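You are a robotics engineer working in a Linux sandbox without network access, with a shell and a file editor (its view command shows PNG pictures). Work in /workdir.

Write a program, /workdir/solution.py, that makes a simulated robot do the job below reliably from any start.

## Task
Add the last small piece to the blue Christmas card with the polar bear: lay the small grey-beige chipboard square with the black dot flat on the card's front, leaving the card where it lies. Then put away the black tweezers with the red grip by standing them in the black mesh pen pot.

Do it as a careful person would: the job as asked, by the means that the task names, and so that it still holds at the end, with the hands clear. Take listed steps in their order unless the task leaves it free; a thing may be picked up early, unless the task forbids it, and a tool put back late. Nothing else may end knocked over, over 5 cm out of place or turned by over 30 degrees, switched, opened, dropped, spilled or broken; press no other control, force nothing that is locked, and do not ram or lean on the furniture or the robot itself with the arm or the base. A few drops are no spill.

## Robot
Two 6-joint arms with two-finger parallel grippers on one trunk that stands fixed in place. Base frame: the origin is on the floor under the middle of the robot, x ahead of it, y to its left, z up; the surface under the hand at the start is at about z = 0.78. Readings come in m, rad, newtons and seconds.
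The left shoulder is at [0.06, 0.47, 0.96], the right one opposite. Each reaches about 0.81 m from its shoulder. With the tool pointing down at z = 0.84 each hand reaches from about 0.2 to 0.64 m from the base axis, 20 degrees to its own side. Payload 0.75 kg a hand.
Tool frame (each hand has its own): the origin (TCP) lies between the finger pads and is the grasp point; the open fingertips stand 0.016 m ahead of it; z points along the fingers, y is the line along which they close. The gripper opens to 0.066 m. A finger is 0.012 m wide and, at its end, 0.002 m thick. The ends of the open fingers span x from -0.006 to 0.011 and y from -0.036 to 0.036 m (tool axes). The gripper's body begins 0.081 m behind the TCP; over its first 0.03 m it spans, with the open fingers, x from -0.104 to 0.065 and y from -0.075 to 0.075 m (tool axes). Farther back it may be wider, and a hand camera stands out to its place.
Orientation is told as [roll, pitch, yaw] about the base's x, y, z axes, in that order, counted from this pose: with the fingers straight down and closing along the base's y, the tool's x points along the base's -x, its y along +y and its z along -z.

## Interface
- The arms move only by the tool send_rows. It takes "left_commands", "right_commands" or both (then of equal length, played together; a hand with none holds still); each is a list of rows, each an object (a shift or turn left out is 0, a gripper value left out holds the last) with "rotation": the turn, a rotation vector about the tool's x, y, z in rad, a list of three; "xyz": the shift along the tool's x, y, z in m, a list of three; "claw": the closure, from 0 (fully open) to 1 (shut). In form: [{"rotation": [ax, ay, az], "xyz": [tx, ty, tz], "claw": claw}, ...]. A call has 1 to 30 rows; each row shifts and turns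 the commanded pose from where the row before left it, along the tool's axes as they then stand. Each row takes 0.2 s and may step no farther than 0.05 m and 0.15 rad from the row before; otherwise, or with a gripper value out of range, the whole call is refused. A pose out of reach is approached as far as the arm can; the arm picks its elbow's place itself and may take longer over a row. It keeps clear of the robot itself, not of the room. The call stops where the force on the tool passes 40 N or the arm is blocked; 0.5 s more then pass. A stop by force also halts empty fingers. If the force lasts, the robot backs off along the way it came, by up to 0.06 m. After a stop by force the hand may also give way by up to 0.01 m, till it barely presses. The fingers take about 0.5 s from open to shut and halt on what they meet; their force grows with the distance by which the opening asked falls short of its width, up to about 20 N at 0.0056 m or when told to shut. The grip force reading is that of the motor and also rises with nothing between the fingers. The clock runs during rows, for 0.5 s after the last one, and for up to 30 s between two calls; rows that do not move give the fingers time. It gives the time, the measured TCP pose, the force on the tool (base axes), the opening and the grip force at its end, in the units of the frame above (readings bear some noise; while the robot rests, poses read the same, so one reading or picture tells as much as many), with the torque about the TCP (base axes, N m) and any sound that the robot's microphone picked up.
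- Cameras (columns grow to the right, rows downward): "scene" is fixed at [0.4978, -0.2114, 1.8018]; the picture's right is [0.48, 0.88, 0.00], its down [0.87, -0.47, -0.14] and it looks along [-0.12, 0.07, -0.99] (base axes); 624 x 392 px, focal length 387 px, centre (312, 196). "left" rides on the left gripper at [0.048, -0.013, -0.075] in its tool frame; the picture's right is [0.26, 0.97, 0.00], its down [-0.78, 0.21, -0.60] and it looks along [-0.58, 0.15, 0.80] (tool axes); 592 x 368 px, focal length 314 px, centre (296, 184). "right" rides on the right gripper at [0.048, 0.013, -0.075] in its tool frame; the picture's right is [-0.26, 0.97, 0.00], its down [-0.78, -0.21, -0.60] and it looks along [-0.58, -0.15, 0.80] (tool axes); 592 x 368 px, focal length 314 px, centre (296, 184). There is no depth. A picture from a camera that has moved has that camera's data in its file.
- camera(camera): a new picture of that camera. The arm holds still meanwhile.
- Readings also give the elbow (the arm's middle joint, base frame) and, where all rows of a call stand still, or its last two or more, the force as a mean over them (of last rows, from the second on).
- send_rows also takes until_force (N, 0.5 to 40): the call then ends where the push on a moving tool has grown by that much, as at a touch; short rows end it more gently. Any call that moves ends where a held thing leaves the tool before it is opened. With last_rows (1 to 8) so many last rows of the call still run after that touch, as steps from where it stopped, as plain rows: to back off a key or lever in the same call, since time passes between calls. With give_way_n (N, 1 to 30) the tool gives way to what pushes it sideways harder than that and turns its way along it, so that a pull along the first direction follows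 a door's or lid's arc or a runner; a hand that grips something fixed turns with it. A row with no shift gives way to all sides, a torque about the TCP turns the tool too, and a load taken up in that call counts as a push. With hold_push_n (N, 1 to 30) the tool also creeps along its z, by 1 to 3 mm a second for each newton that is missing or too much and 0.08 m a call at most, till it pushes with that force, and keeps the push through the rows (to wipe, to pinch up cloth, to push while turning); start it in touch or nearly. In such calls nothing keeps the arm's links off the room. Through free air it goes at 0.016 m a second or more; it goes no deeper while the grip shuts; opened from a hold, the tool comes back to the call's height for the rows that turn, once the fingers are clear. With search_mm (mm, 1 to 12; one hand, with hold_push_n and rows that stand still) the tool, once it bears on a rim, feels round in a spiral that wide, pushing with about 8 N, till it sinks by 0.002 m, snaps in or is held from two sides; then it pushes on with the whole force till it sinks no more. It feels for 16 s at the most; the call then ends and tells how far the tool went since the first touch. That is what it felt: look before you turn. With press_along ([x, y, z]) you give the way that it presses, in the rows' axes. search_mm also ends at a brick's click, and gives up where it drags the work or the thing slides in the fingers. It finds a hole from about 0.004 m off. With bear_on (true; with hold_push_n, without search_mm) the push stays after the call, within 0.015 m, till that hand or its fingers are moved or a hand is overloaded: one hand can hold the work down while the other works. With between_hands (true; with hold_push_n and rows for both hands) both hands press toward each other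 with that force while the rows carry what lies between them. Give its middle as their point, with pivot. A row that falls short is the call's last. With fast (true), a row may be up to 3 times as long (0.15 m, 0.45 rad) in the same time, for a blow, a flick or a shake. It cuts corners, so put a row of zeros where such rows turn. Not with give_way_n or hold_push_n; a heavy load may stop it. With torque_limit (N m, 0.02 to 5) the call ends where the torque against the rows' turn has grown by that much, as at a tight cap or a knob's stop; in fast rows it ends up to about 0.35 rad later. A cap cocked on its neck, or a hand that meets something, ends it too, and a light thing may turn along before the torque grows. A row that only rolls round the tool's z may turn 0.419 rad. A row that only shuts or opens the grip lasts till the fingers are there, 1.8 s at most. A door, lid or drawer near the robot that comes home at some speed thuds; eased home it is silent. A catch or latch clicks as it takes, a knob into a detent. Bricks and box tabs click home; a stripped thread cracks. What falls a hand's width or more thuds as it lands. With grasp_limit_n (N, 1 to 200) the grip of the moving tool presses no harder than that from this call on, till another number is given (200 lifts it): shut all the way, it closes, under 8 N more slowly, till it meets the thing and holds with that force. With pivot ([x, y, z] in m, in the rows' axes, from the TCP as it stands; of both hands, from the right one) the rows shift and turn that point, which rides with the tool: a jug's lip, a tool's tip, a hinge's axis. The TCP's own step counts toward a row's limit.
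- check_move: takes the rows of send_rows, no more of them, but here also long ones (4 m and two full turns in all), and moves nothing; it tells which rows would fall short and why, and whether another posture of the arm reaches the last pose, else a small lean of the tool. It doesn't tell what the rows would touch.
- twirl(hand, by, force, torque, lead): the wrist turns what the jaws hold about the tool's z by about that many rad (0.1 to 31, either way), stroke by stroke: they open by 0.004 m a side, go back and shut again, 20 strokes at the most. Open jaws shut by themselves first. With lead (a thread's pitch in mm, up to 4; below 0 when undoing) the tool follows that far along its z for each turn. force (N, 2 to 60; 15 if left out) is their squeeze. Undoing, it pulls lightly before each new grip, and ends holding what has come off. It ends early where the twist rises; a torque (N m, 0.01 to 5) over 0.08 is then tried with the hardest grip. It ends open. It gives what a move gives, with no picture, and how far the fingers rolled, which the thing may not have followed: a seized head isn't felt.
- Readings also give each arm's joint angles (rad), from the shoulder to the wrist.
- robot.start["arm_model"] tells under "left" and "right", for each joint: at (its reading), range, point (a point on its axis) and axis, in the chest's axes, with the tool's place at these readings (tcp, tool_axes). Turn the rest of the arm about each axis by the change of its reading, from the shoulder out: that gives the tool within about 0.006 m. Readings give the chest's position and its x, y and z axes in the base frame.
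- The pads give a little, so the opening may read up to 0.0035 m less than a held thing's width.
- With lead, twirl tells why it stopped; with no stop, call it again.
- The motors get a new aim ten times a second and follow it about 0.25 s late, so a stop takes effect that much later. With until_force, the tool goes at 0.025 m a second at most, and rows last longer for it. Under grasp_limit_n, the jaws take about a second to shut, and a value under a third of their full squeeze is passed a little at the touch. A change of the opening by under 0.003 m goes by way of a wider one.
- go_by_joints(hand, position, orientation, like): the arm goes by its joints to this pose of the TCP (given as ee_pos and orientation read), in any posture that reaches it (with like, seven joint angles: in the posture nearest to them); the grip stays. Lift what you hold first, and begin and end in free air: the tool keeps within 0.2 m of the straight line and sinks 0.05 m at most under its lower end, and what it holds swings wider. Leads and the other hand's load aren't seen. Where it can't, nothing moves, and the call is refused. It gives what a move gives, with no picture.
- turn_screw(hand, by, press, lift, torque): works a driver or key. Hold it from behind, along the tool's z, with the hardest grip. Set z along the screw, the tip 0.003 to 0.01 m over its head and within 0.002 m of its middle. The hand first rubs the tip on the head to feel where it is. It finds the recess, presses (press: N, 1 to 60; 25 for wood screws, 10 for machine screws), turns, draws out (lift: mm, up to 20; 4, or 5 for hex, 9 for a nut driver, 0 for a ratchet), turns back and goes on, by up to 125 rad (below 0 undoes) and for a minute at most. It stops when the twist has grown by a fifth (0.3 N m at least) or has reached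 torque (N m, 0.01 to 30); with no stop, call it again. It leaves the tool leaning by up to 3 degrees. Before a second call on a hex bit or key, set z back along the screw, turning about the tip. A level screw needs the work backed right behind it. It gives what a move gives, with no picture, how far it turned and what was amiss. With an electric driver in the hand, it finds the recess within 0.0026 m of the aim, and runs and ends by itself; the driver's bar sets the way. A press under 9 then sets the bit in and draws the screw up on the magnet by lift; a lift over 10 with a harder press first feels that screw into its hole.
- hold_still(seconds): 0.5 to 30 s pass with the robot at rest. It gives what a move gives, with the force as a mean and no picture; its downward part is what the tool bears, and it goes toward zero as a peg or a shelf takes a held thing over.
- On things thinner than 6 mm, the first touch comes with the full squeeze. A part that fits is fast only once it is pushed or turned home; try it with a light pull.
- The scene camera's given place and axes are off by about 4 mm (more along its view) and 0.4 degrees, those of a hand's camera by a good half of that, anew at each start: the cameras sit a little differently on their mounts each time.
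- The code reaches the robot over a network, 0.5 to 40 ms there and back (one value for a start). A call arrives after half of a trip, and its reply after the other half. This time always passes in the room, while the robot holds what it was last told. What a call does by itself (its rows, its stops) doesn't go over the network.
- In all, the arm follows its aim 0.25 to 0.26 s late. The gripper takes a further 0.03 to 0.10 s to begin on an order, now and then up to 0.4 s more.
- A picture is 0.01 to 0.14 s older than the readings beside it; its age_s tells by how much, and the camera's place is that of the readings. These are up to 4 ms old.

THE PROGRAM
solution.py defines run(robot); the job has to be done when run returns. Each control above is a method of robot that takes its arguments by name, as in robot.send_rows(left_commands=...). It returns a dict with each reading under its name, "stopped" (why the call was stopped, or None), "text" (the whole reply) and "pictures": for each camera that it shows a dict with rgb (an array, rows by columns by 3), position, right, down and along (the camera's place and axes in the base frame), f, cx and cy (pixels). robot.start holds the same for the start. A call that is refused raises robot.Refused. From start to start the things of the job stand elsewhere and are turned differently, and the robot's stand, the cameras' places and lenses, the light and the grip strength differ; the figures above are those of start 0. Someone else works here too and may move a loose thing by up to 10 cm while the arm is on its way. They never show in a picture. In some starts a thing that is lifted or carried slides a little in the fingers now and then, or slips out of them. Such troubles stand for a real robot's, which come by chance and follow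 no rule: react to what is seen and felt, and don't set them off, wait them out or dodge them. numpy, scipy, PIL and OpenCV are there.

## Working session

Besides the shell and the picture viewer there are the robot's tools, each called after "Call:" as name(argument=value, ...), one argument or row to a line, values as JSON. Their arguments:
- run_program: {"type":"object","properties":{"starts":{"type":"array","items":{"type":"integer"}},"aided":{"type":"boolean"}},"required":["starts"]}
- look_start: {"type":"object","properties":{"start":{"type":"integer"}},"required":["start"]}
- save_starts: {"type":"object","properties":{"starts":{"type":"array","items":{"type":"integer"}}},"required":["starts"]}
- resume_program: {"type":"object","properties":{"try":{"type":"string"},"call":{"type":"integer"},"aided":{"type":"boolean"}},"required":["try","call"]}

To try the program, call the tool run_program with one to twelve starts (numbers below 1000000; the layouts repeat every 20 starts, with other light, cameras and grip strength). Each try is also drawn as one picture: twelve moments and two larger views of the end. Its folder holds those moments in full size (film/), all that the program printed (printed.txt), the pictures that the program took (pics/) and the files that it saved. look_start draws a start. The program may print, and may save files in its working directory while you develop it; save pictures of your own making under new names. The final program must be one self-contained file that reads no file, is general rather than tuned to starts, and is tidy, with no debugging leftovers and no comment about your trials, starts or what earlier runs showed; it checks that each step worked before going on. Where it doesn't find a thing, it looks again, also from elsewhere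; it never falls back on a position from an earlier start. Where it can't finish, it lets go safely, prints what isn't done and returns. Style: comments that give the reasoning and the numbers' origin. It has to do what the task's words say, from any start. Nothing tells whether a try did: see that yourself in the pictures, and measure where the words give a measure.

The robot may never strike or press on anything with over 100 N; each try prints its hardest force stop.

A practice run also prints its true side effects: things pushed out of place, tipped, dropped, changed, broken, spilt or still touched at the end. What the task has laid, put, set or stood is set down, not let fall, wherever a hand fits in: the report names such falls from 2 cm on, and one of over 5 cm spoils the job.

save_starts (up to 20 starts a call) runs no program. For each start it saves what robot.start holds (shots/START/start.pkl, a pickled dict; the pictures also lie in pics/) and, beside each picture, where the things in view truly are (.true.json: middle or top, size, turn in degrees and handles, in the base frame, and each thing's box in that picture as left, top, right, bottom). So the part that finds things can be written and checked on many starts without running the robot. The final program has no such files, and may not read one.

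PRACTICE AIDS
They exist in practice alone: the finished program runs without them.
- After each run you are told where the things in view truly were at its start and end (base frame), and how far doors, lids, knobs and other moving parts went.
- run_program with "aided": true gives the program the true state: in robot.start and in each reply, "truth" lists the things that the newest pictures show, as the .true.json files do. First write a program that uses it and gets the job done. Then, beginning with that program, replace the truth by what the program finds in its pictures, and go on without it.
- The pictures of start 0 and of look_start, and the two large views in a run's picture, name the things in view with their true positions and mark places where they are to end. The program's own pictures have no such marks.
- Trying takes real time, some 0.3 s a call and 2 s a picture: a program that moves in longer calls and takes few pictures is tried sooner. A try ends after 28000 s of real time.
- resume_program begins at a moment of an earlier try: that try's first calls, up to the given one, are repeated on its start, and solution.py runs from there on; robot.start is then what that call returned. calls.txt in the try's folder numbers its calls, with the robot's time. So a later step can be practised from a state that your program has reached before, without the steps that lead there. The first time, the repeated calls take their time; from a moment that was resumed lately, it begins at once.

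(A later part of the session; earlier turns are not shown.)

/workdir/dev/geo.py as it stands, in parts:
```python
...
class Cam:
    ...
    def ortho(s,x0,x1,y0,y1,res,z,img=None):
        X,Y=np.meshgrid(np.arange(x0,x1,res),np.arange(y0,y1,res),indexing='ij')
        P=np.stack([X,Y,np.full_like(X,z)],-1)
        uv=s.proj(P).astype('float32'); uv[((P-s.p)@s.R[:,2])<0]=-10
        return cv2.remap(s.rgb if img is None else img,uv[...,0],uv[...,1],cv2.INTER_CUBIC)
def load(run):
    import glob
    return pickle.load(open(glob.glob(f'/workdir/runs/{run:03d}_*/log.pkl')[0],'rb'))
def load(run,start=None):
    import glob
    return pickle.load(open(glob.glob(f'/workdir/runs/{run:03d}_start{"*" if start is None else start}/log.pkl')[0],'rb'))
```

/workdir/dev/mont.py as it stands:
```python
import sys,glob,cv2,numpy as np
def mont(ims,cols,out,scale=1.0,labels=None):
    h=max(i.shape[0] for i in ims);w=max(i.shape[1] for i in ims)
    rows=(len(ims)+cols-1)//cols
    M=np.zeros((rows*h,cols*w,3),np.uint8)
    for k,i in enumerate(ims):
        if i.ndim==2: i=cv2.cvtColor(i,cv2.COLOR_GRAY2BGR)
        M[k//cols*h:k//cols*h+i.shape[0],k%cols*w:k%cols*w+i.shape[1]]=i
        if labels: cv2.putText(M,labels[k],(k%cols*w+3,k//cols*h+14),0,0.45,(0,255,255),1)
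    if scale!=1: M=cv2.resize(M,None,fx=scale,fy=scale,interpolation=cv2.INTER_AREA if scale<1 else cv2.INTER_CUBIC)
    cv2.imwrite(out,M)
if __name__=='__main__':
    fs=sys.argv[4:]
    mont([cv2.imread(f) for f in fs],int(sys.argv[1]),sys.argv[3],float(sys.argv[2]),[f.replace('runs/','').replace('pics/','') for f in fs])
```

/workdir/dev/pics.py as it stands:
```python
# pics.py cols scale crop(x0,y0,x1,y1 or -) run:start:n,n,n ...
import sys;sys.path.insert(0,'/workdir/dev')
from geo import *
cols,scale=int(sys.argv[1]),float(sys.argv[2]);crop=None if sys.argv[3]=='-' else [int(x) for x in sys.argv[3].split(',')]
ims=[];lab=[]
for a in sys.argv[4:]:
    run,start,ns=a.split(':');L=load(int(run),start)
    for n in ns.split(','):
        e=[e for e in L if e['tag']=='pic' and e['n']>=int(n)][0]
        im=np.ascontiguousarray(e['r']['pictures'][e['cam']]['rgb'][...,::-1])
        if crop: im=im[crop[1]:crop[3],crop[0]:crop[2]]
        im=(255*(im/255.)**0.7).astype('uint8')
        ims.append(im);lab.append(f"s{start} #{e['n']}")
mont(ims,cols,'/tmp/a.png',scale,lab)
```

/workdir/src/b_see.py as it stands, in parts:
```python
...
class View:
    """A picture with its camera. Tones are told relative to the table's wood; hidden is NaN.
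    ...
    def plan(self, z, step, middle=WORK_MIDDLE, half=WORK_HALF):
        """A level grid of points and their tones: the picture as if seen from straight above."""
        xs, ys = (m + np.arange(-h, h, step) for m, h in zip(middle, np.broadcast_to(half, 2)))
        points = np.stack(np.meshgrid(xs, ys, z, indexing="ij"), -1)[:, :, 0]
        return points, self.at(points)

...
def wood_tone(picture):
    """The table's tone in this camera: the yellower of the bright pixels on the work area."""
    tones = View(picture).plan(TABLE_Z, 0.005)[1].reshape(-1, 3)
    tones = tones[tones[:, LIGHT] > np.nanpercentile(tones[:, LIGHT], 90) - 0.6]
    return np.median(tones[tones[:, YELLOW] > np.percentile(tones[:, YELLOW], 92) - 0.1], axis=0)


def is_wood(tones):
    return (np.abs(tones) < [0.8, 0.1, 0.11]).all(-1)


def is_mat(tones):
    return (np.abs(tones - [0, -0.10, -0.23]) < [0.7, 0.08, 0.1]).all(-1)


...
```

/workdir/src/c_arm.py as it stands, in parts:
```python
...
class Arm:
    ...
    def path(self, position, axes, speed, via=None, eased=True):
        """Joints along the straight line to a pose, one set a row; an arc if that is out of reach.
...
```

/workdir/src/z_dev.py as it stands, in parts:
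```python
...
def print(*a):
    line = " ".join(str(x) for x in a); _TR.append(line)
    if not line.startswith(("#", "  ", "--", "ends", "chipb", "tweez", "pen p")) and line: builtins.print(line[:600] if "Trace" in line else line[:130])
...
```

Call:
run_program(
  starts=[136,137,138,139,140,141,142,143,144,145,146,147],
  aided=true,
)

```text
start 136: the program ran to its end; ended at 484 s after 253 calls; force stops 0; side effects: none; picture: runs/031_start136/film.png
truly, at the start (base frame, m): chipboard square middle [0.395, 0.216, 0.781], turned 119.0 degrees; tweezers middle [0.688, -0.139, 0.791], turned -99.0 degrees; pen pot middle [0.413, -0.351, 0.829], turned 176.0 degrees; card front middle [0.403, 0.032, 0.782], turned to -0.0 degrees (shut 0.0, open 172.0); ribbon bow middle [0.428, 0.013, 0.786], turned to -0.0 degrees (shut -4.0, open 60.0); ribbon bow middle [0.457, 0.005, 0.783], turned to -4.5 degrees (shut -9.0, open 60.0); wax pick middle [0.587, 0.063, 0.79], turned 99.0 degrees; pointed paper snowflake middle [0.608, -0.28, 0.786], turned -82.0 degrees
truly, at the end (base frame, m): chipboard square middle [0.402, 0.208, 0.781], turned 119.0 degrees; tweezers middle [0.688, -0.139, 0.791], turned -99.0 degrees; pen pot middle [0.413, -0.351, 0.829], turned 176.0 degrees; card offcut middle [0.525, 0.668, 0.784], turned -91.0 degrees; scrap tray middle [0.525, 0.68, 0.792], turned -90.0 degrees
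truly, parts that move: card front turns from 0 (shut) to 172 (open) degrees: -0 at the start, -0 to -0 on the way, -0 at the end; ribbon bow turns from -4 (shut) to 60 (open) degrees: -0 at the start, -0 to -0 on the way, -0 at the end; ribbon bow turns from -9 (shut) to 60 (open) degrees: -4.5 at the start, -4.5 to -4.5 on the way, -4.5 at the end; tweezer grip turns from 0 (shut) to 4 (open) degrees: -0 at the start, -0 to -0 on the way, -0 at the end; punch lever turns from 0 (shut) to 16 (open) degrees: -0 at the start, -0 to -0 on the way, -0 at the end; sequin box lid turns from 0 (shut) to 150 (open) degrees: -0 at the start, -0 to -0 on the way, -0 at the end
Setback: the card is no longer under the hand
Setback: the card is no longer under the hand
Setback: the card is no longer under the hand
Setback: the card is no longer under the hand
Setback: the card is no longer under the hand
Setback: the card is no longer under the hand
Setback: the card is no longer under the hand
Setback: the card is no longer under the hand
Not done: the square is not on the card, and the tweezers are not put away.

start 137: the program ran to its end; ended at 130 s after 71 calls; force stops 0; side effects: none; picture: runs/031_start137/film.png
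truly, at the start (base frame, m): chipboard square middle [0.384, 0.159, 0.781], turned 25.0 degrees; tweezers middle [0.688, -0.189, 0.791], turned -99.0 degrees; pen pot middle [0.371, -0.299, 0.829], turned -89.0 degrees; card front middle [0.381, -0.073, 0.782], turned to -0.0 degrees (shut 0.0, open 172.0); ribbon bow middle [0.41, -0.061, 0.786], turned to -0.0 degrees (shut -4.0, open 60.0); ribbon bow middle [0.431, -0.039, 0.783], turned to -4.5 degrees (shut -9.0, open 60.0); wax pick middle [0.587, 0.013, 0.79], turned 99.0 degrees
truly, at the end (base frame, m): chipboard square middle [0.377, -0.084, 0.785], turned 22.0 degrees; tweezers middle [0.362, -0.294, 0.831], turned -134.0 degrees; pen pot middle [0.371, -0.299, 0.829], turned -89.0 degrees; tweezer grip middle [0.364, -0.299, 0.838], turned to -0.0 degrees (shut 0.0, open 4.0); card offcut middle [0.525, 0.594, 0.784], turned -95.0 degrees; card offcut middle [0.525, 0.618, 0.784], turned -91.0 degrees; scrap tray middle [0.525, 0.63, 0.792], turned -90.0 degrees; card offcut middle [0.525, 0.642, 0.784], turned -87.0 degrees; card offcut middle [0.525, 0.666, 0.784], turned -83.0 degrees
truly, parts that move: card front turns from 0 (shut) to 172 (open) degrees: -0 at the start, -0 to -0 on the way, -0 at the end; ribbon bow turns from -4 (shut) to 60 (open) degrees: -0 at the start, -4 to -0 on the way, -4 at the end; ribbon bow turns from -9 (shut) to 60 (open) degrees: -4.5 at the start, -4.5 to -4.2 on the way, -4.5 at the end; tweezer grip turns from 0 (shut) to 4 (open) degrees: -0 at the start, -0 to -0 on the way, -0 at the end; sequin box lid turns from 0 (shut) to 150 (open) degrees: -0 at the start, -0 to -0 on the way, -0 at the end; ribbon bow turns from -4 (shut) to 60 (open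) degrees: -4 at the start, -4 to -4 on the way, -4 at the end; ribbon bow turns from -9 (shut) to 60 (open) degrees: -4.5 at the start, -4.5 to -4.5 on the way, -4.5 at the end

start 138: the program ran to its end; ended at 117 s after 65 calls; force stops 0; side effects: none; picture: runs/031_start138/film.png
truly, at the start (base frame, m): chipboard square middle [0.408, 0.212, 0.781], turned -2.0 degrees; tweezers middle [0.688, -0.189, 0.791], turned -99.0 degrees; pen pot middle [0.365, -0.4, 0.829], turned -131.0 degrees; ribbon bow middle [0.34, 0.003, 0.783], turned to -4.5 degrees (shut -9.0, open 60.0); ribbon bow middle [0.37, 0.005, 0.786], turned to -0.0 degrees (shut -4.0, open 60.0); card front middle [0.399, -0.006, 0.782], turned to -0.0 degrees (shut 0.0, open 172.0); wax pick middle [0.587, 0.013, 0.79], turned 99.0 degrees
truly, at the end (base frame, m): chipboard square middle [0.416, -0.002, 0.785], turned -34.0 degrees; tweezers middle [0.359, -0.397, 0.83], turned -155.0 degrees; pen pot middle [0.365, -0.4, 0.829], turned -131.0 degrees; tweezer grip middle [0.36, -0.401, 0.838], turned to -0.0 degrees (shut 0.0, open 4.0); card offcut middle [0.525, 0.594, 0.784], turned -95.0 degrees; card offcut middle [0.525, 0.618, 0.784], turned -91.0 degrees; scrap tray middle [0.525, 0.63, 0.792], turned -90.0 degrees; card offcut middle [0.525, 0.642, 0.784], turned -87.0 degrees; card offcut middle [0.525, 0.666, 0.784], turned -83.0 degrees
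truly, parts that move: ribbon bow turns from -9 (shut) to 60 (open) degrees: -4.5 at the start, -4.5 to -4.3 on the way, -4.5 at the end; ribbon bow turns from -4 (shut) to 60 (open) degrees: -0 at the start, -3.1 to -0 on the way, -3.1 at the end; card front turns from 0 (shut) to 172 (open) degrees: -0 at the start, -0 to -0 on the way, -0 at the end; tweezer grip turns from 0 (shut) to 4 (open) degrees: -0 at the start, -0 to -0 on the way, -0 at the end; sequin box lid turns from 0 (shut) to 150 (open) degrees: -0 at the start, -0 to -0 on the way, -0 at the end; ribbon bow turns from -4 (shut) to 60 (open) degrees: -3.1 at the start, -3.1 to -3.1 on the way, -3.1 at the end

start 139: the program ran to its end; ended at 131 s after 68 calls; force stops 0; side effects: none; picture: runs/031_start139/film.png
truly, at the start (base frame, m): chipboard square middle [0.377, 0.17, 0.781], turned 31.0 degrees; tweezers middle [0.688, -0.189, 0.791], turned -99.0 degrees; pen pot middle [0.425, -0.243, 0.829], turned 155.0 degrees; card front middle [0.395, -0.04, 0.782], turned to -0.0 degrees (shut 0.0, open 172.0); ribbon bow middle [0.424, -0.053, 0.786], turned to -0.0 degrees (shut -4.0, open 60.0); ribbon bow middle [0.454, -0.054, 0.783], turned to -4.5 degrees (shut -9.0, open 60.0); wax pick middle [0.587, 0.013, 0.79], turned 99.0 degrees; feathery paper snowflake middle [0.637, -0.182, 0.786], turned -72.0 degrees; pick cap middle [0.641, -0.229, 0.791], turned 69.0 degrees; pointed paper snowflake middle [0.608, -0.33, 0.786], turned -82.0 degrees
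truly, at the end (base frame, m): chipboard square middle [0.381, -0.048, 0.785], turned 55.0 degrees; christmas card middle [0.396, -0.038, 0.78], turned 157.0 degrees; tweezers middle [0.419, -0.24, 0.832], turned -177.0 degrees; pen pot middle [0.424, -0.25, 0.829], turned 152.0 degrees; tweezer grip middle [0.418, -0.244, 0.839], turned to -0.0 degrees (shut 0.0, open 4.0); scrap tray middle [0.525, 0.63, 0.792], turned -90.0 degrees
truly, parts that move: card front turns from 0 (shut) to 172 (open) degrees: -0 at the start, -0 to -0 on the way, -0 at the end; ribbon bow turns from -4 (shut) to 60 (open) degrees: -0 at the start, -4 to -0 on the way, -4 at the end; ribbon bow turns from -9 (shut) to 60 (open) degrees: -4.5 at the start, -4.5 to -4.2 on the way, -4.5 at the end; tweezer grip turns from 0 (shut) to 4 (open) degrees: -0 at the start, -0 to -0 on the way, -0 at the end; sequin box lid turns from 0 (shut) to 150 (open) degrees: -0 at the start, -0 to -0 on the way, -0 at the end

start 140: the program ran to its end; ended at 123 s after 68 calls; force stops 0; side effects: none; picture: runs/031_start140/film.png
truly, at the start (base frame, m): chipboard square middle [0.379, -0.01, 0.781], turned 29.0 degrees; tweezers middle [0.688, -0.189, 0.791], turned -99.0 degrees; pen pot middle [0.4, -0.276, 0.829], turned -44.0 degrees; card front middle [0.374, -0.136, 0.782], turned to -0.0 degrees (shut 0.0, open 172.0); ribbon bow middle [0.371, -0.167, 0.786], turned to -0.0 degrees (shut -4.0, open 60.0); ribbon bow middle [0.379, -0.196, 0.783], turned to -4.5 degrees (shut -9.0, open 60.0); wax pick middle [0.587, 0.013, 0.79], turned 99.0 degrees
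truly, at the end (base frame, m): chipboard square middle [0.364, -0.127, 0.785], turned 88.0 degrees; tweezers middle [0.382, -0.273, 0.837], turned -162.0 degrees; pen pot middle [0.4, -0.276, 0.829], turned -43.0 degrees; tweezer grip middle [0.384, -0.275, 0.846], turned to -0.0 degrees (shut 0.0, open 4.0); card offcut middle [0.525, 0.594, 0.784], turned -95.0 degrees; card offcut middle [0.525, 0.618, 0.784], turned -91.0 degrees; scrap tray middle [0.525, 0.63, 0.792], turned -90.0 degrees; card offcut middle [0.525, 0.642, 0.784], turned -87.0 degrees; card offcut middle [0.525, 0.666, 0.784], turned -83.0 degrees
truly, parts that move: card front turns from 0 (shut) to 172 (open) degrees: -0 at the start, -0 to -0 on the way, -0 at the end; ribbon bow turns from -4 (shut) to 60 (open) degrees: -0 at the start, -4 to -0 on the way, -4 at the end; ribbon bow turns from -9 (shut) to 60 (open) degrees: -4.5 at the start, -4.5 to -4 on the way, -4 at the end; tweezer grip turns from 0 (shut) to 4 (open) degrees: -0 at the start, -0 to -0 on the way, -0 at the end; sequin box lid turns from 0 (shut) to 150 (open) degrees: -0 at the start, -0 to -0 on the way, -0 at the end; ribbon bow turns from -4 (shut) to 60 (open) degrees: -4 at the start, -4 to -3.6 on the way, -4 at the end; ribbon bow turns from -9 (shut) to 60 (open) degrees: -4 at the start, -4.5 to -4 on the way, -4.5 at the end; ribbon bow turns from -9 (shut) to 60 (open) degrees: -4.5 at the start, -4.5 to -4.5 on the way, -4.5 at the end

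start 141: the program ran to its end; ended at 408 s after 228 calls; force stops 0; side effects: none; picture: runs/031_start141/film.png
truly, at the start (base frame, m): chipboard square middle [0.404, 0.144, 0.781], turned -39.0 degrees; tweezers middle [0.688, -0.189, 0.791], turned -99.0 degrees; pen pot middle [0.355, -0.306, 0.829], turned 70.0 degrees; card front middle [0.394, 0.001, 0.782], turned to -0.0 degrees (shut 0.0, open 172.0); ribbon bow middle [0.41, -0.025, 0.786], turned to -0.0 degrees (shut -4.0, open 60.0); ribbon bow middle [0.436, -0.042, 0.783], turned to -4.5 degrees (shut -9.0, open 60.0); pointed paper snowflake middle [0.608, -0.33, 0.786], turned -82.0 degrees; wax pick middle [0.587, 0.013, 0.79], turned 99.0 degrees; pick cap middle [0.641, -0.229, 0.791], turned 69.0 degrees; feathery paper snowflake middle [0.637, -0.182, 0.786], turned -72.0 degrees; pointed paper snowflake middle [0.661, -0.228, 0.786], turned -70.0 degrees
truly, at the end (base frame, m): chipboard square middle [0.374, 0.002, 0.785], turned -54.0 degrees; christmas card middle [0.395, 0.002, 0.78], turned 125.0 degrees; tweezers middle [0.342, -0.295, 0.841], turned 149.0 degrees; pen pot middle [0.359, -0.304, 0.829], turned 72.0 degrees; tweezer grip middle [0.336, -0.292, 0.846], turned to -0.0 degrees (shut 0.0, open 4.0); card offcut middle [0.525, 0.594, 0.784], turned -95.0 degrees; card offcut middle [0.525, 0.618, 0.784], turned -91.0 degrees; scrap tray middle [0.525, 0.63, 0.792], turned -90.0 degrees; card offcut middle [0.525, 0.642, 0.784], turned -87.0 degrees; card offcut middle [0.525, 0.666, 0.784], turned -83.0 degrees
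truly, parts that move: card front turns from 0 (shut) to 172 (open) degrees: -0 at the start, -0 to -0 on the way, -0 at the end; ribbon bow turns from -4 (shut) to 60 (open) degrees: -0 at the start, -0 to 0.1 on the way, 0.1 at the end; ribbon bow turns from -9 (shut) to 60 (open) degrees: -4.5 at the start, -4.5 to -4.1 on the way, -4.5 at the end; tweezer grip turns from 0 (shut) to 4 (open) degrees: -0 at the start, -0 to 1.2 on the way, -0 at the end; sequin box lid turns from 0 (shut) to 150 (open) degrees: -0 at the start, -0 to -0 on the way, -0 at the end; ribbon bow turns from -9 (shut) to 60 (open) degrees: -4.5 at the start, -4.5 to -4.5 on the way, -4.5 at the end
Setback: stopped in row 10 (right hand): the held thing left the tool; the commanded pose is now the measured one
Setback: stopped in row 5 (right hand): the held thing left the tool; the commanded pose is now the measured one
Setback: stopped in row 5 (right hand): the held thing left the tool; the commanded pose is now the measured one
Setback: the hand does not see the tweezers at the same place as before
Setback: the hand does not see the tweezers at the same place as before

start 142: the program ran to its end; ended at 119 s after 65 calls; force stops 0; side effects: none; picture: runs/031_start142/film.png
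truly, at the start (base frame, m): chipboard square middle [0.391, 0.155, 0.781], turned 160.0 degrees; tweezers middle [0.688, -0.189, 0.791], turned -99.0 degrees; pen pot middle [0.365, -0.376, 0.829], turned -160.0 degrees; ribbon bow middle [0.366, -0.008, 0.786], turned to -0.0 degrees (shut -4.0, open 60.0); ribbon bow middle [0.341, -0.025, 0.783], turned to -4.5 degrees (shut -9.0, open 60.0); card front middle [0.396, -0.002, 0.782], turned to -0.0 degrees (shut 0.0, open 172.0); pointed paper snowflake middle [0.608, -0.33, 0.786], turned -82.0 degrees; pick cap middle [0.641, -0.229, 0.791], turned 69.0 degrees; feathery paper snowflake middle [0.637, -0.182, 0.786], turned -72.0 degrees; wax pick middle [0.587, 0.013, 0.79], turned 99.0 degrees; pointed paper snowflake middle [0.661, -0.228, 0.786], turned -70.0 degrees; tweezer grip middle [0.686, -0.196, 0.796], turned to -0.0 degrees (shut 0.0, open 4.0)
truly, at the end (base frame, m): chipboard square middle [0.404, 0.011, 0.785], turned 102.0 degrees; tweezers middle [0.339, -0.385, 0.842], turned -160.0 degrees; pen pot middle [0.365, -0.376, 0.829], turned -160.0 degrees; tweezer grip middle [0.343, -0.385, 0.85], turned to -0.0 degrees (shut 0.0, open 4.0); card offcut middle [0.525, 0.594, 0.784], turned -95.0 degrees; card offcut middle [0.525, 0.618, 0.784], turned -91.0 degrees; scrap tray middle [0.525, 0.63, 0.792], turned -90.0 degrees; card offcut middle [0.525, 0.642, 0.784], turned -87.0 degrees
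truly, parts that move: ribbon bow turns from -4 (shut) to 60 (open) degrees: -0 at the start, -0 to -0 on the way, -0 at the end; ribbon bow turns from -9 (shut) to 60 (open) degrees: -4.5 at the start, -4.5 to -3.4 on the way, -3.4 at the end; card front turns from 0 (shut) to 172 (open) degrees: -0 at the start, -0 to -0 on the way, -0 at the end; tweezer grip turns from 0 (shut) to 4 (open) degrees: -0 at the start, -0 to 0.5 on the way, -0 at the end; sequin box lid turns from 0 (shut) to 150 (open) degrees: -0 at the start, -0 to -0 on the way, -0 at the end; ribbon bow turns from -4 (shut) to 60 (open) degrees: -4 at the start, -4 to -3.1 on the way, -4 at the end; ribbon bow turns from -9 (shut) to 60 (open) degrees: -3.8 at the start, -4.5 to -3.8 on the way, -4.5 at the end

start 143: the program ran to its end; ended at 115 s after 63 calls; force stops 0; side effects: none; picture: runs/031_start143/film.png
truly, at the start (base frame, m): chipboard square middle [0.383, 0.049, 0.781], turned -1.0 degrees; tweezers middle [0.688, -0.189, 0.791], turned -99.0 degrees; pen pot middle [0.321, -0.287, 0.829], turned -111.0 degrees; card front middle [0.388, -0.069, 0.782], turned to -0.0 degrees (shut 0.0, open 172.0); ribbon bow middle [0.419, -0.066, 0.786], turned to -0.0 degrees (shut -4.0, open 60.0); ribbon bow middle [0.446, -0.051, 0.783], turned to -4.5 degrees (shut -9.0, open 60.0); wax pick middle [0.587, 0.013, 0.79], turned 99.0 degrees
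truly, at the end (base frame, m): chipboard square middle [0.375, -0.079, 0.785], turned -84.0 degrees; tweezers middle [0.314, -0.282, 0.831], turned -143.0 degrees; pen pot middle [0.321, -0.287, 0.829], turned -111.0 degrees; tweezer grip middle [0.315, -0.288, 0.838], turned to -0.0 degrees (shut 0.0, open 4.0); scrap tray middle [0.525, 0.63, 0.792], turned -90.0 degrees
truly, parts that move: card front turns from 0 (shut) to 172 (open) degrees: -0 at the start, -0 to -0 on the way, -0 at the end; ribbon bow turns from -4 (shut) to 60 (open) degrees: -0 at the start, -0 to 0.1 on the way, 0.1 at the end; ribbon bow turns from -9 (shut) to 60 (open) degrees: -4.5 at the start, -4.5 to -4.3 on the way, -4.5 at the end; tweezer grip turns from 0 (shut) to 4 (open) degrees: -0 at the start, -0 to -0 on the way, -0 at the end; sequin box lid turns from 0 (shut) to 150 (open) degrees: -0 at the start, -0 to -0 on the way, -0 at the end; ribbon bow turns from -4 (shut) to 60 (open) degrees: 0.1 at the start, 0.1 to 0.1 on the way, 0.1 at the end; ribbon bow turns from -9 (shut) to 60 (open) degrees: -4.5 at the start, -4.5 to -4.5 on the way, -4.5 at the end

start 144: the program ran to its end; ended at 121 s after 69 calls; force stops 0; side effects: none; picture: runs/031_start144/film.png
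truly, at the start (base frame, m): chipboard square middle [0.397, 0.176, 0.781], turned -56.0 degrees; tweezers middle [0.688, -0.189, 0.791], turned -99.0 degrees; pen pot middle [0.422, -0.325, 0.829], turned -126.0 degrees; card front middle [0.393, 0.021, 0.782], turned to -0.0 degrees (shut 0.0, open 172.0); ribbon bow middle [0.406, -0.007, 0.786], turned to -0.0 degrees (shut -4.0, open 60.0); ribbon bow middle [0.428, -0.028, 0.783], turned to -4.5 degrees (shut -9.0, open 60.0); wax pick middle [0.587, 0.013, 0.79], turned 99.0 degrees
truly, at the end (base frame, m): chipboard square middle [0.373, 0.023, 0.785], turned -63.0 degrees; tweezers middle [0.417, -0.319, 0.831], turned -162.0 degrees; pen pot middle [0.422, -0.326, 0.829], turned -127.0 degrees; tweezer grip middle [0.416, -0.324, 0.838], turned to -0.0 degrees (shut 0.0, open 4.0); card offcut middle [0.525, 0.594, 0.784], turned -95.0 degrees; card offcut middle [0.525, 0.618, 0.784], turned -91.0 degrees; scrap tray middle [0.525, 0.63, 0.792], turned -90.0 degrees; card offcut middle [0.525, 0.642, 0.784], turned -87.0 degrees; card offcut middle [0.525, 0.666, 0.784], turned -83.0 degrees
truly, parts that move: card front turns from 0 (shut) to 172 (open) degrees: -0 at the start, -0 to -0 on the way, -0 at the end; ribbon bow turns from -4 (shut) to 60 (open) degrees: -0 at the start, -3.1 to -0 on the way, -3.1 at the end; ribbon bow turns from -9 (shut) to 60 (open) degrees: -4.5 at the start, -4.5 to -4 on the way, -4 at the end; tweezer grip turns from 0 (shut) to 4 (open) degrees: -0 at the start, -0 to 0.2 on the way, -0 at the end; ribbon bow turns from -9 (shut) to 60 (open) degrees: -4.5 at the start, -4.5 to -4.5 on the way, -4.5 at the end; sequin box lid turns from 0 (shut) to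 150 (open) degrees: -0 at the start, -0 to -0 on the way, -0 at the end; ribbon bow turns from -9 (shut) to 60 (open) degrees: -4.5 at the start, -4.5 to -4.5 on the way, -4.5 at the end

start 145: the program ran to its end; ended at 123 s after 65 calls; force stops 0; side effects: none; picture: runs/031_start145/film.png
truly, at the start (base frame, m): chipboard square middle [0.388, 0.221, 0.781], turned 165.0 degrees; christmas card middle [0.403, -0.065, 0.78], turned 13.0 degrees; tweezers middle [0.688, -0.189, 0.791], turned -99.0 degrees; pen pot middle [0.441, -0.239, 0.829], turned -70.0 degrees; ribbon bow middle [0.372, -0.069, 0.786], turned to -0.0 degrees (shut -4.0, open 60.0); ribbon bow middle [0.347, -0.086, 0.783], turned to -4.5 degrees (shut -9.0, open 60.0); card front middle [0.402, -0.063, 0.782], turned to -0.0 degrees (shut 0.0, open 172.0); wax pick middle [0.587, 0.013, 0.79], turned 99.0 degrees
truly, at the end (base frame, m): chipboard square middle [0.411, -0.05, 0.785], turned 119.0 degrees; tweezers middle [0.441, -0.232, 0.831], turned 153.0 degrees; pen pot middle [0.441, -0.239, 0.829], turned -70.0 degrees; tweezer grip middle [0.44, -0.234, 0.839], turned to -0.0 degrees (shut 0.0, open 4.0)
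truly, parts that move: ribbon bow turns from -4 (shut) to 60 (open) degrees: -0 at the start, -0 to 0.7 on the way, 0.7 at the end; ribbon bow turns from -9 (shut) to 60 (open) degrees: -4.5 at the start, -4.5 to -4.1 on the way, -4.5 at the end; card front turns from 0 (shut) to 172 (open) degrees: -0 at the start, -0 to -0 on the way, -0 at the end; tweezer grip turns from 0 (shut) to 4 (open) degrees: -0 at the start, -0 to -0 on the way, -0 at the end; sequin box lid turns from 0 (shut) to 150 (open) degrees: -0 at the start, -0 to -0 on the way, -0 at the end

start 146: the program ran to its end; ended at 125 s after 71 calls; force stops 0; side effects: none; picture: runs/031_start146/film.png
truly, at the start (base frame, m): chipboard square middle [0.379, 0.224, 0.781], turned -124.0 degrees; tweezers middle [0.688, -0.189, 0.791], turned -99.0 degrees; pen pot middle [0.442, -0.39, 0.829], turned -121.0 degrees; card front middle [0.384, 0.001, 0.782], turned to -0.0 degrees (shut 0.0, open 172.0); ribbon bow middle [0.412, 0.015, 0.786], turned to -0.0 degrees (shut -4.0, open 60.0); ribbon bow middle [0.431, 0.039, 0.783], turned to -4.5 degrees (shut -9.0, open 60.0); wax pick middle [0.587, 0.013, 0.79], turned 99.0 degrees
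truly, at the end (base frame, m): chipboard square middle [0.38, -0.016, 0.785], turned -149.0 degrees; tweezers middle [0.434, -0.386, 0.831], turned -102.0 degrees; pen pot middle [0.441, -0.385, 0.829], turned -119.0 degrees; tweezer grip middle [0.437, -0.388, 0.839], turned to -0.0 degrees (shut 0.0, open 4.0); card offcut middle [0.525, 0.594, 0.784], turned -95.0 degrees; card offcut middle [0.525, 0.618, 0.784], turned -91.0 degrees; scrap tray middle [0.525, 0.63, 0.792], turned -90.0 degrees
truly, parts that move: card front turns from 0 (shut) to 172 (open) degrees: -0 at the start, -0 to -0 on the way, -0 at the end; ribbon bow turns from -4 (shut) to 60 (open) degrees: -0 at the start, -3.2 to -0 on the way, -3.2 at the end; ribbon bow turns from -9 (shut) to 60 (open) degrees: -4.5 at the start, -4.5 to -3.9 on the way, -3.9 at the end; tweezer grip turns from 0 (shut) to 4 (open) degrees: -0 at the start, -0 to -0 on the way, -0 at the end; sequin box lid turns from 0 (shut) to 150 (open) degrees: -0 at the start, -0 to -0 on the way, -0 at the end; ribbon bow turns from -9 (shut) to 60 (open) degrees: -4 at the start, -4.5 to -4 on the way, -4.5 at the end; ribbon bow turns from -4 (shut) to 60 (open) degrees: -3.2 at the start, -3.2 to -3.2 on the way, -3.2 at the end

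start 147: the program ran to its end; ended at 141 s after 74 calls; force stops 0; side effects: none; picture: runs/031_start147/film.png
truly, at the start (base frame, m): chipboard square middle [0.41, 0.149, 0.781], turned -99.0 degrees; tweezers middle [0.688, -0.139, 0.791], turned -99.0 degrees; pen pot middle [0.324, -0.271, 0.829], turned -122.0 degrees; ribbon bow middle [0.355, -0.04, 0.783], turned to -4.5 degrees (shut -9.0, open 60.0); ribbon bow middle [0.385, -0.04, 0.786], turned to -0.0 degrees (shut -4.0, open 60.0); card front middle [0.413, -0.053, 0.782], turned to -0.0 degrees (shut 0.0, open 172.0); wax pick middle [0.587, 0.063, 0.79], turned 99.0 degrees; pointed paper snowflake middle [0.608, -0.28, 0.786], turned -82.0 degrees; pick cap middle [0.641, -0.18, 0.791], turned 69.0 degrees; feathery paper snowflake middle [0.637, -0.132, 0.786], turned -72.0 degrees
truly, at the end (base frame, m): chipboard square middle [0.429, -0.049, 0.785], turned -126.0 degrees; tweezers middle [0.315, -0.266, 0.831], turned -137.0 degrees; pen pot middle [0.324, -0.271, 0.829], turned -122.0 degrees; tweezer grip middle [0.317, -0.27, 0.838], turned to -0.0 degrees (shut 0.0, open 4.0); card offcut middle [0.525, 0.644, 0.784], turned -95.0 degrees; card offcut middle [0.525, 0.668, 0.784], turned -91.0 degrees; scrap tray middle [0.525, 0.68, 0.792], turned -90.0 degrees
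truly, parts that move: ribbon bow turns from -9 (shut) to 60 (open) degrees: -4.5 at the start, -4.7 to -4.4 on the way, -4.7 at the end; ribbon bow turns from -4 (shut) to 60 (open) degrees: -0 at the start, -4 to -0 on the way, -4 at the end; card front turns from 0 (shut) to 172 (open) degrees: -0 at the start, -0 to -0 on the way, -0 at the end; tweezer grip turns from 0 (shut) to 4 (open) degrees: -0 at the start, -0 to -0 on the way, -0 at the end; sequin box lid turns from 0 (shut) to 150 (open) degrees: -0 at the start, -0 to -0 on the way, -0 at the end; ribbon bow turns from -4 (shut) to 60 (open) degrees: -4 at the start, -4 to -4 on the way, -4 at the end
```

```bash
cd /workdir; sed -n 1,40p runs/031_start136/trace.txt | grep -v set_open | cut -c1-170 | tail -22; ns=$(grep -B1 "find_card None" runs/031_start136/trace.txt | grep look | sed 's/#\([0-9]*\).*/\1/' | head -2 | tr '\n' ',' | sed 's/,$//'); echo $ns; python3 dev/pics.py 3 0.9 - 031:136:5,$ns; cat dev/geo.py | head -40; ls dev
```

```text
#8(0) t18.9 l level twist [-0.5 -1.1  1.4] rise -0.2 w66.0/0.1  
    find_square [394.9 220.6 780. ] y118.9
#11(2) t26.2 l move to [0.3953 0.2198 0.8119] err [-0.5 -0.6 -0.1] deg [ 0.1  0.1 -0.3] F [-3.5, 1.7, -2.4] w50.0/0.1  
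#12(1) t26.2 l look  w50.0/0.1  
    find_square [395.4 218.8 780. ] y118.0
#15(3) t31.5 l touch_down to [0.3958 0.218  0.7989] err [-0.9  1.3 -1.2] deg [ 0.2 -0.2 -0.9] F [-9.3, 8.9, 6.7] w50.4/0.7  
#16(1) t31.5 l look  w50.4/0.7  
    find_square [396.5 217.7 780. ] y118.2
#18(2) t35.0 l grip  w35.3/9.1  
#19(1) t36.7 l move to [0.3958 0.2177 0.8224] err [-0.1 -0.3 -0.3] deg [-0.1 -0.3  0.2] F [-2.2, 1.4, -10.0] w35.3/9.0  chipboar[0.395, 0.216, 0.804] y120.0 t0
#21(2) t44.9 l move to [0.5941 0.1338 0.8279] err [ 0.  -0.6 -0.7] deg [ 0.1 -0.3  0. ] F [-18.2, 12.4, 2.2] w35.3/8.8  chipboar[0.591, 0.129, 0.81] y167.0 t1
#22(1) t44.9 l look  w35.3/8.8  
    find_card None
Setback: the card is no longer under the hand
#23(1) t45.9 l grip  w35.3/8.6  
#25(2) t53.9 l move to [0.3949 0.2193 0.8158] err [-0.1  1.   0.2] deg [ 0.2 -0.1  0.2] F [13.2, -6.9, -4.8] w35.3/8.4  chipboar[0.394, 0.218, 0.799] y119.0 t0
#26(1) t55.4 l move to [0.3949 0.2193 0.8048] err [-1.9  0.9 -1.1] deg [0.2 0.3 0.2] F [-2.6, 1.5, 4.3] w35.3/9.0  chipboar[0.392, 0.219, 0.786] y119.0 t0
#28(2) t58.5 l touch_down to [0.3949 0.2193 0.7978] err [ 0.6 -1.6  0.1] deg [-0.4 -0.2 -0. ] F [-0.4, 0.6, 0.4] w35.3/9.2  chipboar[0.394, 0.216, 0.781] y119.0 t0
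#29(1) t59.6 l move to [0.3955 0.2177 0.7989] err [ 0.2 -0.2 -0.4] deg [0. 0. 0.] F [4.5, -3.0, -8.6] w35.3/8.8  chipboar[0.394, 0.216, 0.782] y119.0 t0
#31(1) t62.5 l move to [0.3957 0.2172 0.8137] err [-0.3  0.   0.6] deg [ 0.  -0.1  0. ] F [-1.4, 1.5, -9.6] w44.3/0.1  
#32(1) t64.5 l move to [0.3777 0.2544 0.93  ] err [-0.3 -1.4  1.5] deg [-0.5  0.1 -0.5] F [-0.6, -0.4, -9.6] w44.3/0.0  
#33(1) t68.2 l move to [0.2502 0.52   1.0999] err [ 0.  -0.2  0. ] deg [-0.3  0.  -0.2] F [-5.3, -3.7, -10.4] w44.3/0.0  
22,53
import numpy as np,cv2,pickle
from scipy.spatial.transform import Rotation as Rot
from mont import mont
class Cam:
    def __init__(s,p):
        s.rgb=p['rgb'];s.p=np.array(p['position'],float)
        s.R=Rot.from_matrix(np.c_[p['right'],p['down'],p['along']]).as_matrix()
        s.K=np.array([[p['f'],0,p['cx']-.5],[0,p['f'],p['cy']-.5],[0,0,1]])
    def proj(s,X):
        c=(np.asarray(X,float)-s.p)@s.R@s.K.T
        return c[...,:2]/c[...,2:]
    def ray(s,uv):
        uv=np.asarray(uv,float)
        return np.concatenate([uv,np.ones(uv.shape[:-1]+(1,))],-1)@np.linalg.inv(s.K).T@s.R.T
    def hit(s,uv,z):
        d=s.ray(uv);return s.p+d*((z-s.p[2])/d[...,2:])
    def ortho(s,x0,x1,y0,y1,res,z,img=None):
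        X,Y=np.meshgrid(np.arange(x0,x1,res),np.arange(y0,y1,res),indexing='ij')
        P=np.stack([X,Y,np.full_like(X,z)],-1)
        uv=s.proj(P).astype('float32'); uv[((P-s.p)@s.R[:,2])<0]=-10
        return cv2.remap(s.rgb if img is None else img,uv[...,0],uv[...,1],cv2.INTER_CUBIC)
def load(run):
    import glob
    return pickle.load(open(glob.glob(f'/workdir/runs/{run:03d}_*/log.pkl')[0],'rb'))
def load(run,start=None):
    import glob
    return pickle.load(open(glob.glob(f'/workdir/runs/{run:03d}_start{"*" if start is None else start}/log.pkl')[0],'rb'))
bare.py
canon.py
colstat.py
endst.py
endstate.py
explib.py
fing.py
fing2.py
fr.py
fr2.py
geo.py
jumps.py
kin.py
lagfit.py
mont.py
moved.py
pics.py
plane.py
potfit.py
reach.py
rep.py
sqcal.py
sub.py
t1.py
t2.py
t2.sh
t3.py
t4.py
t5.py
t6.py
t7.py
t8.py
tarm.py
tbias.py
tcard.py
tcorr.py
tfuzz.py
thover.py
tlean.py
tlev2.py
tlev3.py
tn2.py
tnear.py
tpad.py
tplan.py
tpot2.py
tpot3.py
tpotreach.py
tr.sh
treach.py
tri.py
tsee.py
tsq2.py
tsq3.py
twall.py
twall2.py
twall3.py
tyaw.py
```

View /tmp/a.png

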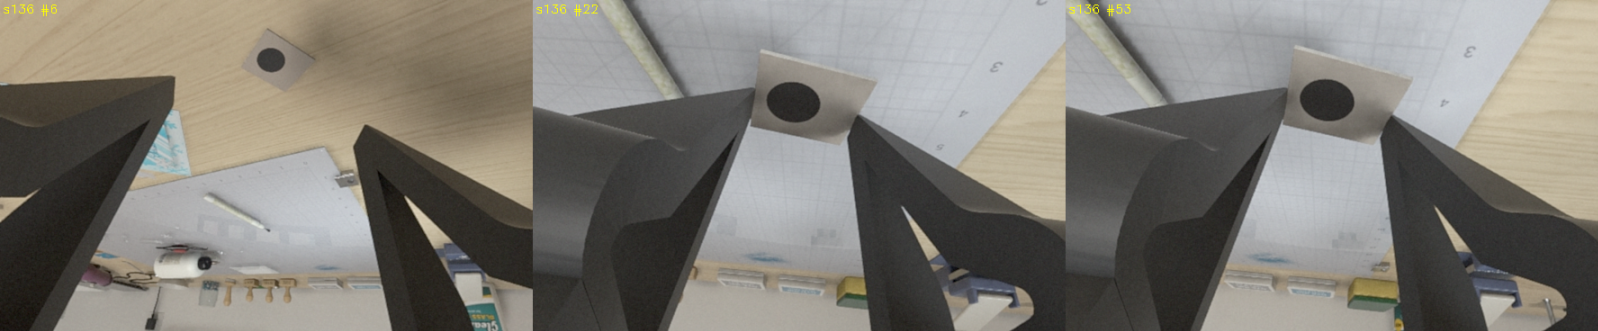

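```bash
cd /workdir; grep "find_card" runs/031_start136/trace.txt | head -3; cat > /tmp/c.py <<'E'
import sys;sys.path.insert(0,'/workdir/dev');sys.path.insert(0,'/workdir')
from geo import *
exec(open('/workdir/src/a_head.py').read()+open('/workdir/src/b_see.py').read())
L=load(31,136); p0=L[0]['r']['pictures']['scene']; w=wood_tone(p0)
e=[e for e in L if e.get('cam')=='scene'][0]; p=e['r']['pictures']['scene']; v=View(p,w)
print('wood',w)
for n,c in dict(card=(.403,.032),mat=(.6,.12),mat2=(.7,-.02),wood=(.4,.15),wood2=(.4,-.2)).items():
    t=v.plan(.785,.002,c,.03)[1].reshape(-1,3); print(n,np.percentile(t,[10,50,90],axis=0).round(2).tolist())
pts,t=v.plan(.785,.002)
blue=(t[...,0]>-.7)&(t[...,1]<-.18)
im=np.dstack([blue,is_mat(t),is_wood(t)]).astype('uint8')*255
a=np.ascontiguousarray(p['rgb'][...,::-1]); im=cv2.resize(im,a.shape[1::-1])
mont([a,im],2,'/tmp/a.png',1.2,['a','b'])
E
python3 /tmp/c.py
```

```text
    find_card [607.3 145.  786. ] y76.0
    find_card None
    find_card [615.2 168.8 786. ] y76.0
wood [5.2088947  0.27552944 0.33953917]
card [[-0.17, -0.38, -0.28], [0.13, -0.27, -0.25], [0.21, -0.14, -0.22]]
mat [[0.3, -0.28, -0.29], [0.32, -0.27, -0.27], [0.33, -0.24, -0.27]]
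mat2 [[0.21, -0.18, -0.27], [0.24, -0.15, -0.26], [0.26, -0.13, -0.26]]
wood [[-0.03, -0.01, -0.0], [0.0, 0.0, 0.01], [0.05, 0.01, 0.02]]
wood2 [[0.05, -0.04, -0.01], [0.07, -0.03, -0.0], [0.08, -0.01, 0.01]]
```

View /tmp/a.png

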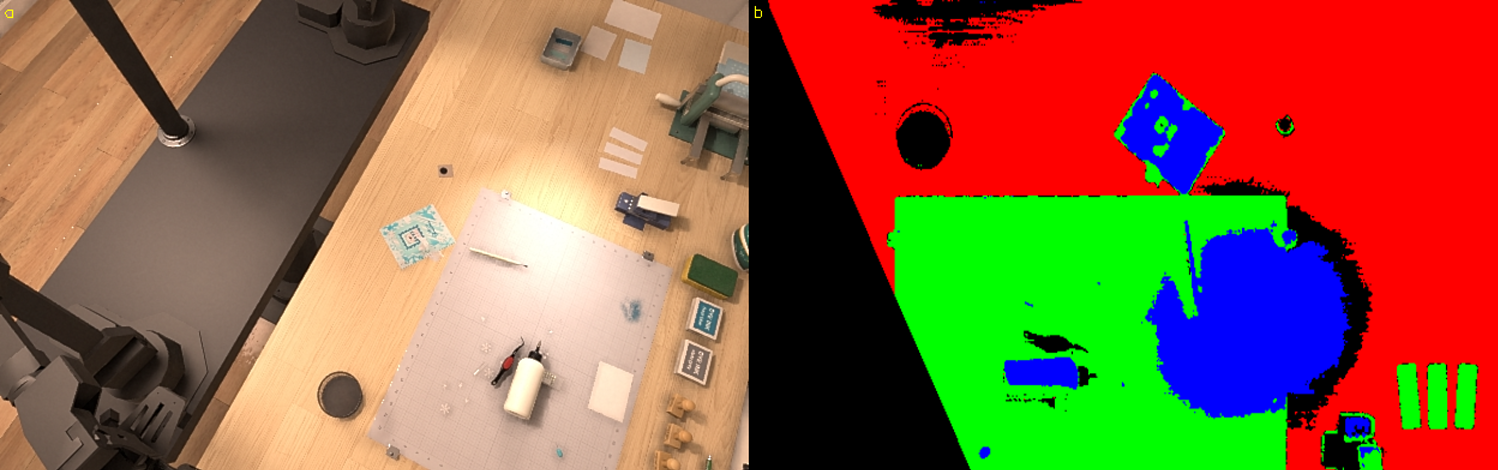

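```bash
cd /workdir; ls shots | sort -n | tr '\n' ' '; cat dev/tsee.py; nproc; python3 - <<'E'
import sys;sys.path.insert(0,'/workdir/dev')
from geo import *
L=load(31,136);p=L[0]['r']['pictures']['scene'];c=Cam(p)
for n,x in dict(mat=(.6,.12),mat1=(.62,.02),mat2=(.7,-.02),card=(.403,.032)).items():
    o=c.ortho(x[0]-.03,x[0]+.03,x[1]-.03,x[1]+.03,.002,.785).reshape(-1,3);print(n,np.percentile(o,[10,50,90],axis=0).tolist())
E
```

```text
0 1 2 3 4 5 6 7 8 9 10 11 12 13 14 15 16 17 18 19 import sys,time,pickle;sys.path.insert(0,'/workdir/dev')
from colstat import tr
exec(open('/workdir/src/a_head.py').read()+open('/workdir/src/b_see.py').read())
np.set_printoptions(suppress=True,linewidth=200)
import glob
for s in sorted(int(x.split('/')[-1]) for x in glob.glob('/workdir/shots/*')):
    if len(sys.argv)>1 and s<int(sys.argv[1]): continue
    d=pickle.load(open(f'/workdir/shots/{s}/start.pkl','rb'));T=tr(s);p=d['pictures']['scene']
    v=View(p,wood_tone(p));out=[];t=time.time()
    for n,f in (('chipboard square',find_square),('card front',find_card),('pen pot',find_pot),('tweezers',find_tweezers)):
        r=f(v);q=T[n];yaw=q['yaw']*DEG if 'yaw' in q else np.arctan2(q['axis'][1],q['axis'][0])+np.pi/2
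        out.append('%-4s'%n[:4]+(' NONE             ' if r is None else '%4.0f%4.0f z%d %4.0fd'%(*((r.place-q['centre'])[:2]*1e3),round(r.place[2]*1e3)-780,wrapped(r.yaw-yaw)/DEG*(n!='pen pot'))))
    print('%3d'%s,' | '.join(out),'%.1fs'%(time.time()-t))
2
mat [[249.0, 217.0, 200.0], [254.0, 227.0, 211.5], [255.0, 239.0, 223.0]]
mat1 [[235.0, 205.0, 190.9], [254.0, 231.0, 214.0], [255.0, 239.0, 221.0]]
mat2 [[252.0, 221.9, 205.0], [255.0, 228.0, 211.0], [255.0, 234.0, 217.0]]
card [[142.0, 152.9, 141.9], [214.5, 211.0, 191.0], [248.0, 228.0, 208.0]]
```

Call:
save_starts(
  starts=[136,2001,2002,2003,2004,2005,2006,2007,2008,2009,2010,2011,2012,2013,2014,2015,2016,2017,2018,2019],
)

```text
shots/136: start.pkl, pics/000_scene.true.json, pics/000_right.true.json, pics/000_left.true.json
shots/2001: start.pkl, pics/000_scene.true.json, pics/000_right.true.json, pics/000_left.true.json
shots/2002: start.pkl, pics/000_scene.true.json, pics/000_right.true.json, pics/000_left.true.json
shots/2003: start.pkl, pics/000_scene.true.json, pics/000_right.true.json, pics/000_left.true.json
shots/2004: start.pkl, pics/000_scene.true.json, pics/000_right.true.json, pics/000_left.true.json
shots/2005: start.pkl, pics/000_scene.true.json, pics/000_right.true.json, pics/000_left.true.json
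shots/2006: start.pkl, pics/000_scene.true.json, pics/000_right.true.json, pics/000_left.true.json
shots/2007: start.pkl, pics/000_scene.true.json, pics/000_right.true.json, pics/000_left.true.json
shots/2008: start.pkl, pics/000_scene.true.json, pics/000_right.true.json, pics/000_left.true.json
shots/2009: start.pkl, pics/000_scene.true.json, pics/000_right.true.json, pics/000_left.true.json
shots/2010: start.pkl, pics/000_scene.true.json, pics/000_right.true.json, pics/000_left.true.json
shots/2011: start.pkl, pics/000_scene.true.json, pics/000_right.true.json, pics/000_left.true.json
shots/2012: start.pkl, pics/000_scene.true.json, pics/000_right.true.json, pics/000_left.true.json
shots/2013: start.pkl, pics/000_scene.true.json, pics/000_right.true.json, pics/000_left.true.json
shots/2014: start.pkl, pics/000_scene.true.json, pics/000_right.true.json, pics/000_left.true.json
shots/2015: start.pkl, pics/000_scene.true.json, pics/000_right.true.json, pics/000_left.true.json
shots/2016: start.pkl, pics/000_scene.true.json, pics/000_right.true.json, pics/000_left.true.json
shots/2017: start.pkl, pics/000_scene.true.json, pics/000_right.true.json, pics/000_left.true.json
shots/2018: start.pkl, pics/000_scene.true.json, pics/000_right.true.json, pics/000_left.true.json
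shots/2019: start.pkl, pics/000_scene.true.json, pics/000_right.true.json, pics/000_left.true.json
```

Call:
save_starts(
  starts=[2020,2021,2022,2023,2024,2025,2026,2027,2028,2029,2030,2031,2032,2033,2034,2035,2036,2037,2038,2039],
)

```text
shots/2020: start.pkl, pics/000_scene.true.json, pics/000_right.true.json, pics/000_left.true.json
shots/2021: start.pkl, pics/000_scene.true.json, pics/000_right.true.json, pics/000_left.true.json
shots/2022: start.pkl, pics/000_scene.true.json, pics/000_right.true.json, pics/000_left.true.json
shots/2023: start.pkl, pics/000_scene.true.json, pics/000_right.true.json, pics/000_left.true.json
shots/2024: start.pkl, pics/000_scene.true.json, pics/000_right.true.json, pics/000_left.true.json
shots/2025: start.pkl, pics/000_scene.true.json, pics/000_right.true.json, pics/000_left.true.json
shots/2026: start.pkl, pics/000_scene.true.json, pics/000_right.true.json, pics/000_left.true.json
shots/2027: start.pkl, pics/000_scene.true.json, pics/000_right.true.json, pics/000_left.true.json
shots/2028: start.pkl, pics/000_scene.true.json, pics/000_right.true.json, pics/000_left.true.json
shots/2029: start.pkl, pics/000_scene.true.json, pics/000_right.true.json, pics/000_left.true.json
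shots/2030: start.pkl, pics/000_scene.true.json, pics/000_right.true.json, pics/000_left.true.json
shots/2031: start.pkl, pics/000_scene.true.json, pics/000_right.true.json, pics/000_left.true.json
shots/2032: start.pkl, pics/000_scene.true.json, pics/000_right.true.json, pics/000_left.true.json
shots/2033: start.pkl, pics/000_scene.true.json, pics/000_right.true.json, pics/000_left.true.json
shots/2034: start.pkl, pics/000_scene.true.json, pics/000_right.true.json, pics/000_left.true.json
shots/2035: start.pkl, pics/000_scene.true.json, pics/000_right.true.json, pics/000_left.true.json
shots/2036: start.pkl, pics/000_scene.true.json, pics/000_right.true.json, pics/000_left.true.json
shots/2037: start.pkl, pics/000_scene.true.json, pics/000_right.true.json, pics/000_left.true.json
shots/2038: start.pkl, pics/000_scene.true.json, pics/000_right.true.json, pics/000_left.true.json
shots/2039: start.pkl, pics/000_scene.true.json, pics/000_right.true.json, pics/000_left.true.json
```

Call:
save_starts(
  starts=[2040,2041,2042,2043,2044,2045,2046,2047,2048,2049,2050,2051,2052,2053,2054,2055,2056,2057,2058,2059],
)

```text
shots/2040: start.pkl, pics/000_scene.true.json, pics/000_right.true.json, pics/000_left.true.json
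shots/2041: start.pkl, pics/000_scene.true.json, pics/000_right.true.json, pics/000_left.true.json
shots/2042: start.pkl, pics/000_scene.true.json, pics/000_right.true.json, pics/000_left.true.json
shots/2043: start.pkl, pics/000_scene.true.json, pics/000_right.true.json, pics/000_left.true.json
shots/2044: start.pkl, pics/000_scene.true.json, pics/000_right.true.json, pics/000_left.true.json
shots/2045: start.pkl, pics/000_scene.true.json, pics/000_right.true.json, pics/000_left.true.json
shots/2046: start.pkl, pics/000_scene.true.json, pics/000_right.true.json, pics/000_left.true.json
shots/2047: start.pkl, pics/000_scene.true.json, pics/000_right.true.json, pics/000_left.true.json
shots/2048: start.pkl, pics/000_scene.true.json, pics/000_right.true.json, pics/000_left.true.json
shots/2049: start.pkl, pics/000_scene.true.json, pics/000_right.true.json, pics/000_left.true.json
shots/2050: start.pkl, pics/000_scene.true.json, pics/000_right.true.json, pics/000_left.true.json
shots/2051: start.pkl, pics/000_scene.true.json, pics/000_right.true.json, pics/000_left.true.json
shots/2052: start.pkl, pics/000_scene.true.json, pics/000_right.true.json, pics/000_left.true.json
shots/2053: start.pkl, pics/000_scene.true.json, pics/000_right.true.json, pics/000_left.true.json
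shots/2054: start.pkl, pics/000_scene.true.json, pics/000_right.true.json, pics/000_left.true.json
shots/2055: start.pkl, pics/000_scene.true.json, pics/000_right.true.json, pics/000_left.true.json
shots/2056: start.pkl, pics/000_scene.true.json, pics/000_right.true.json, pics/000_left.true.json
shots/2057: start.pkl, pics/000_scene.true.json, pics/000_right.true.json, pics/000_left.true.json
shots/2058: start.pkl, pics/000_scene.true.json, pics/000_right.true.json, pics/000_left.true.json
shots/2059: start.pkl, pics/000_scene.true.json, pics/000_right.true.json, pics/000_left.true.json
```

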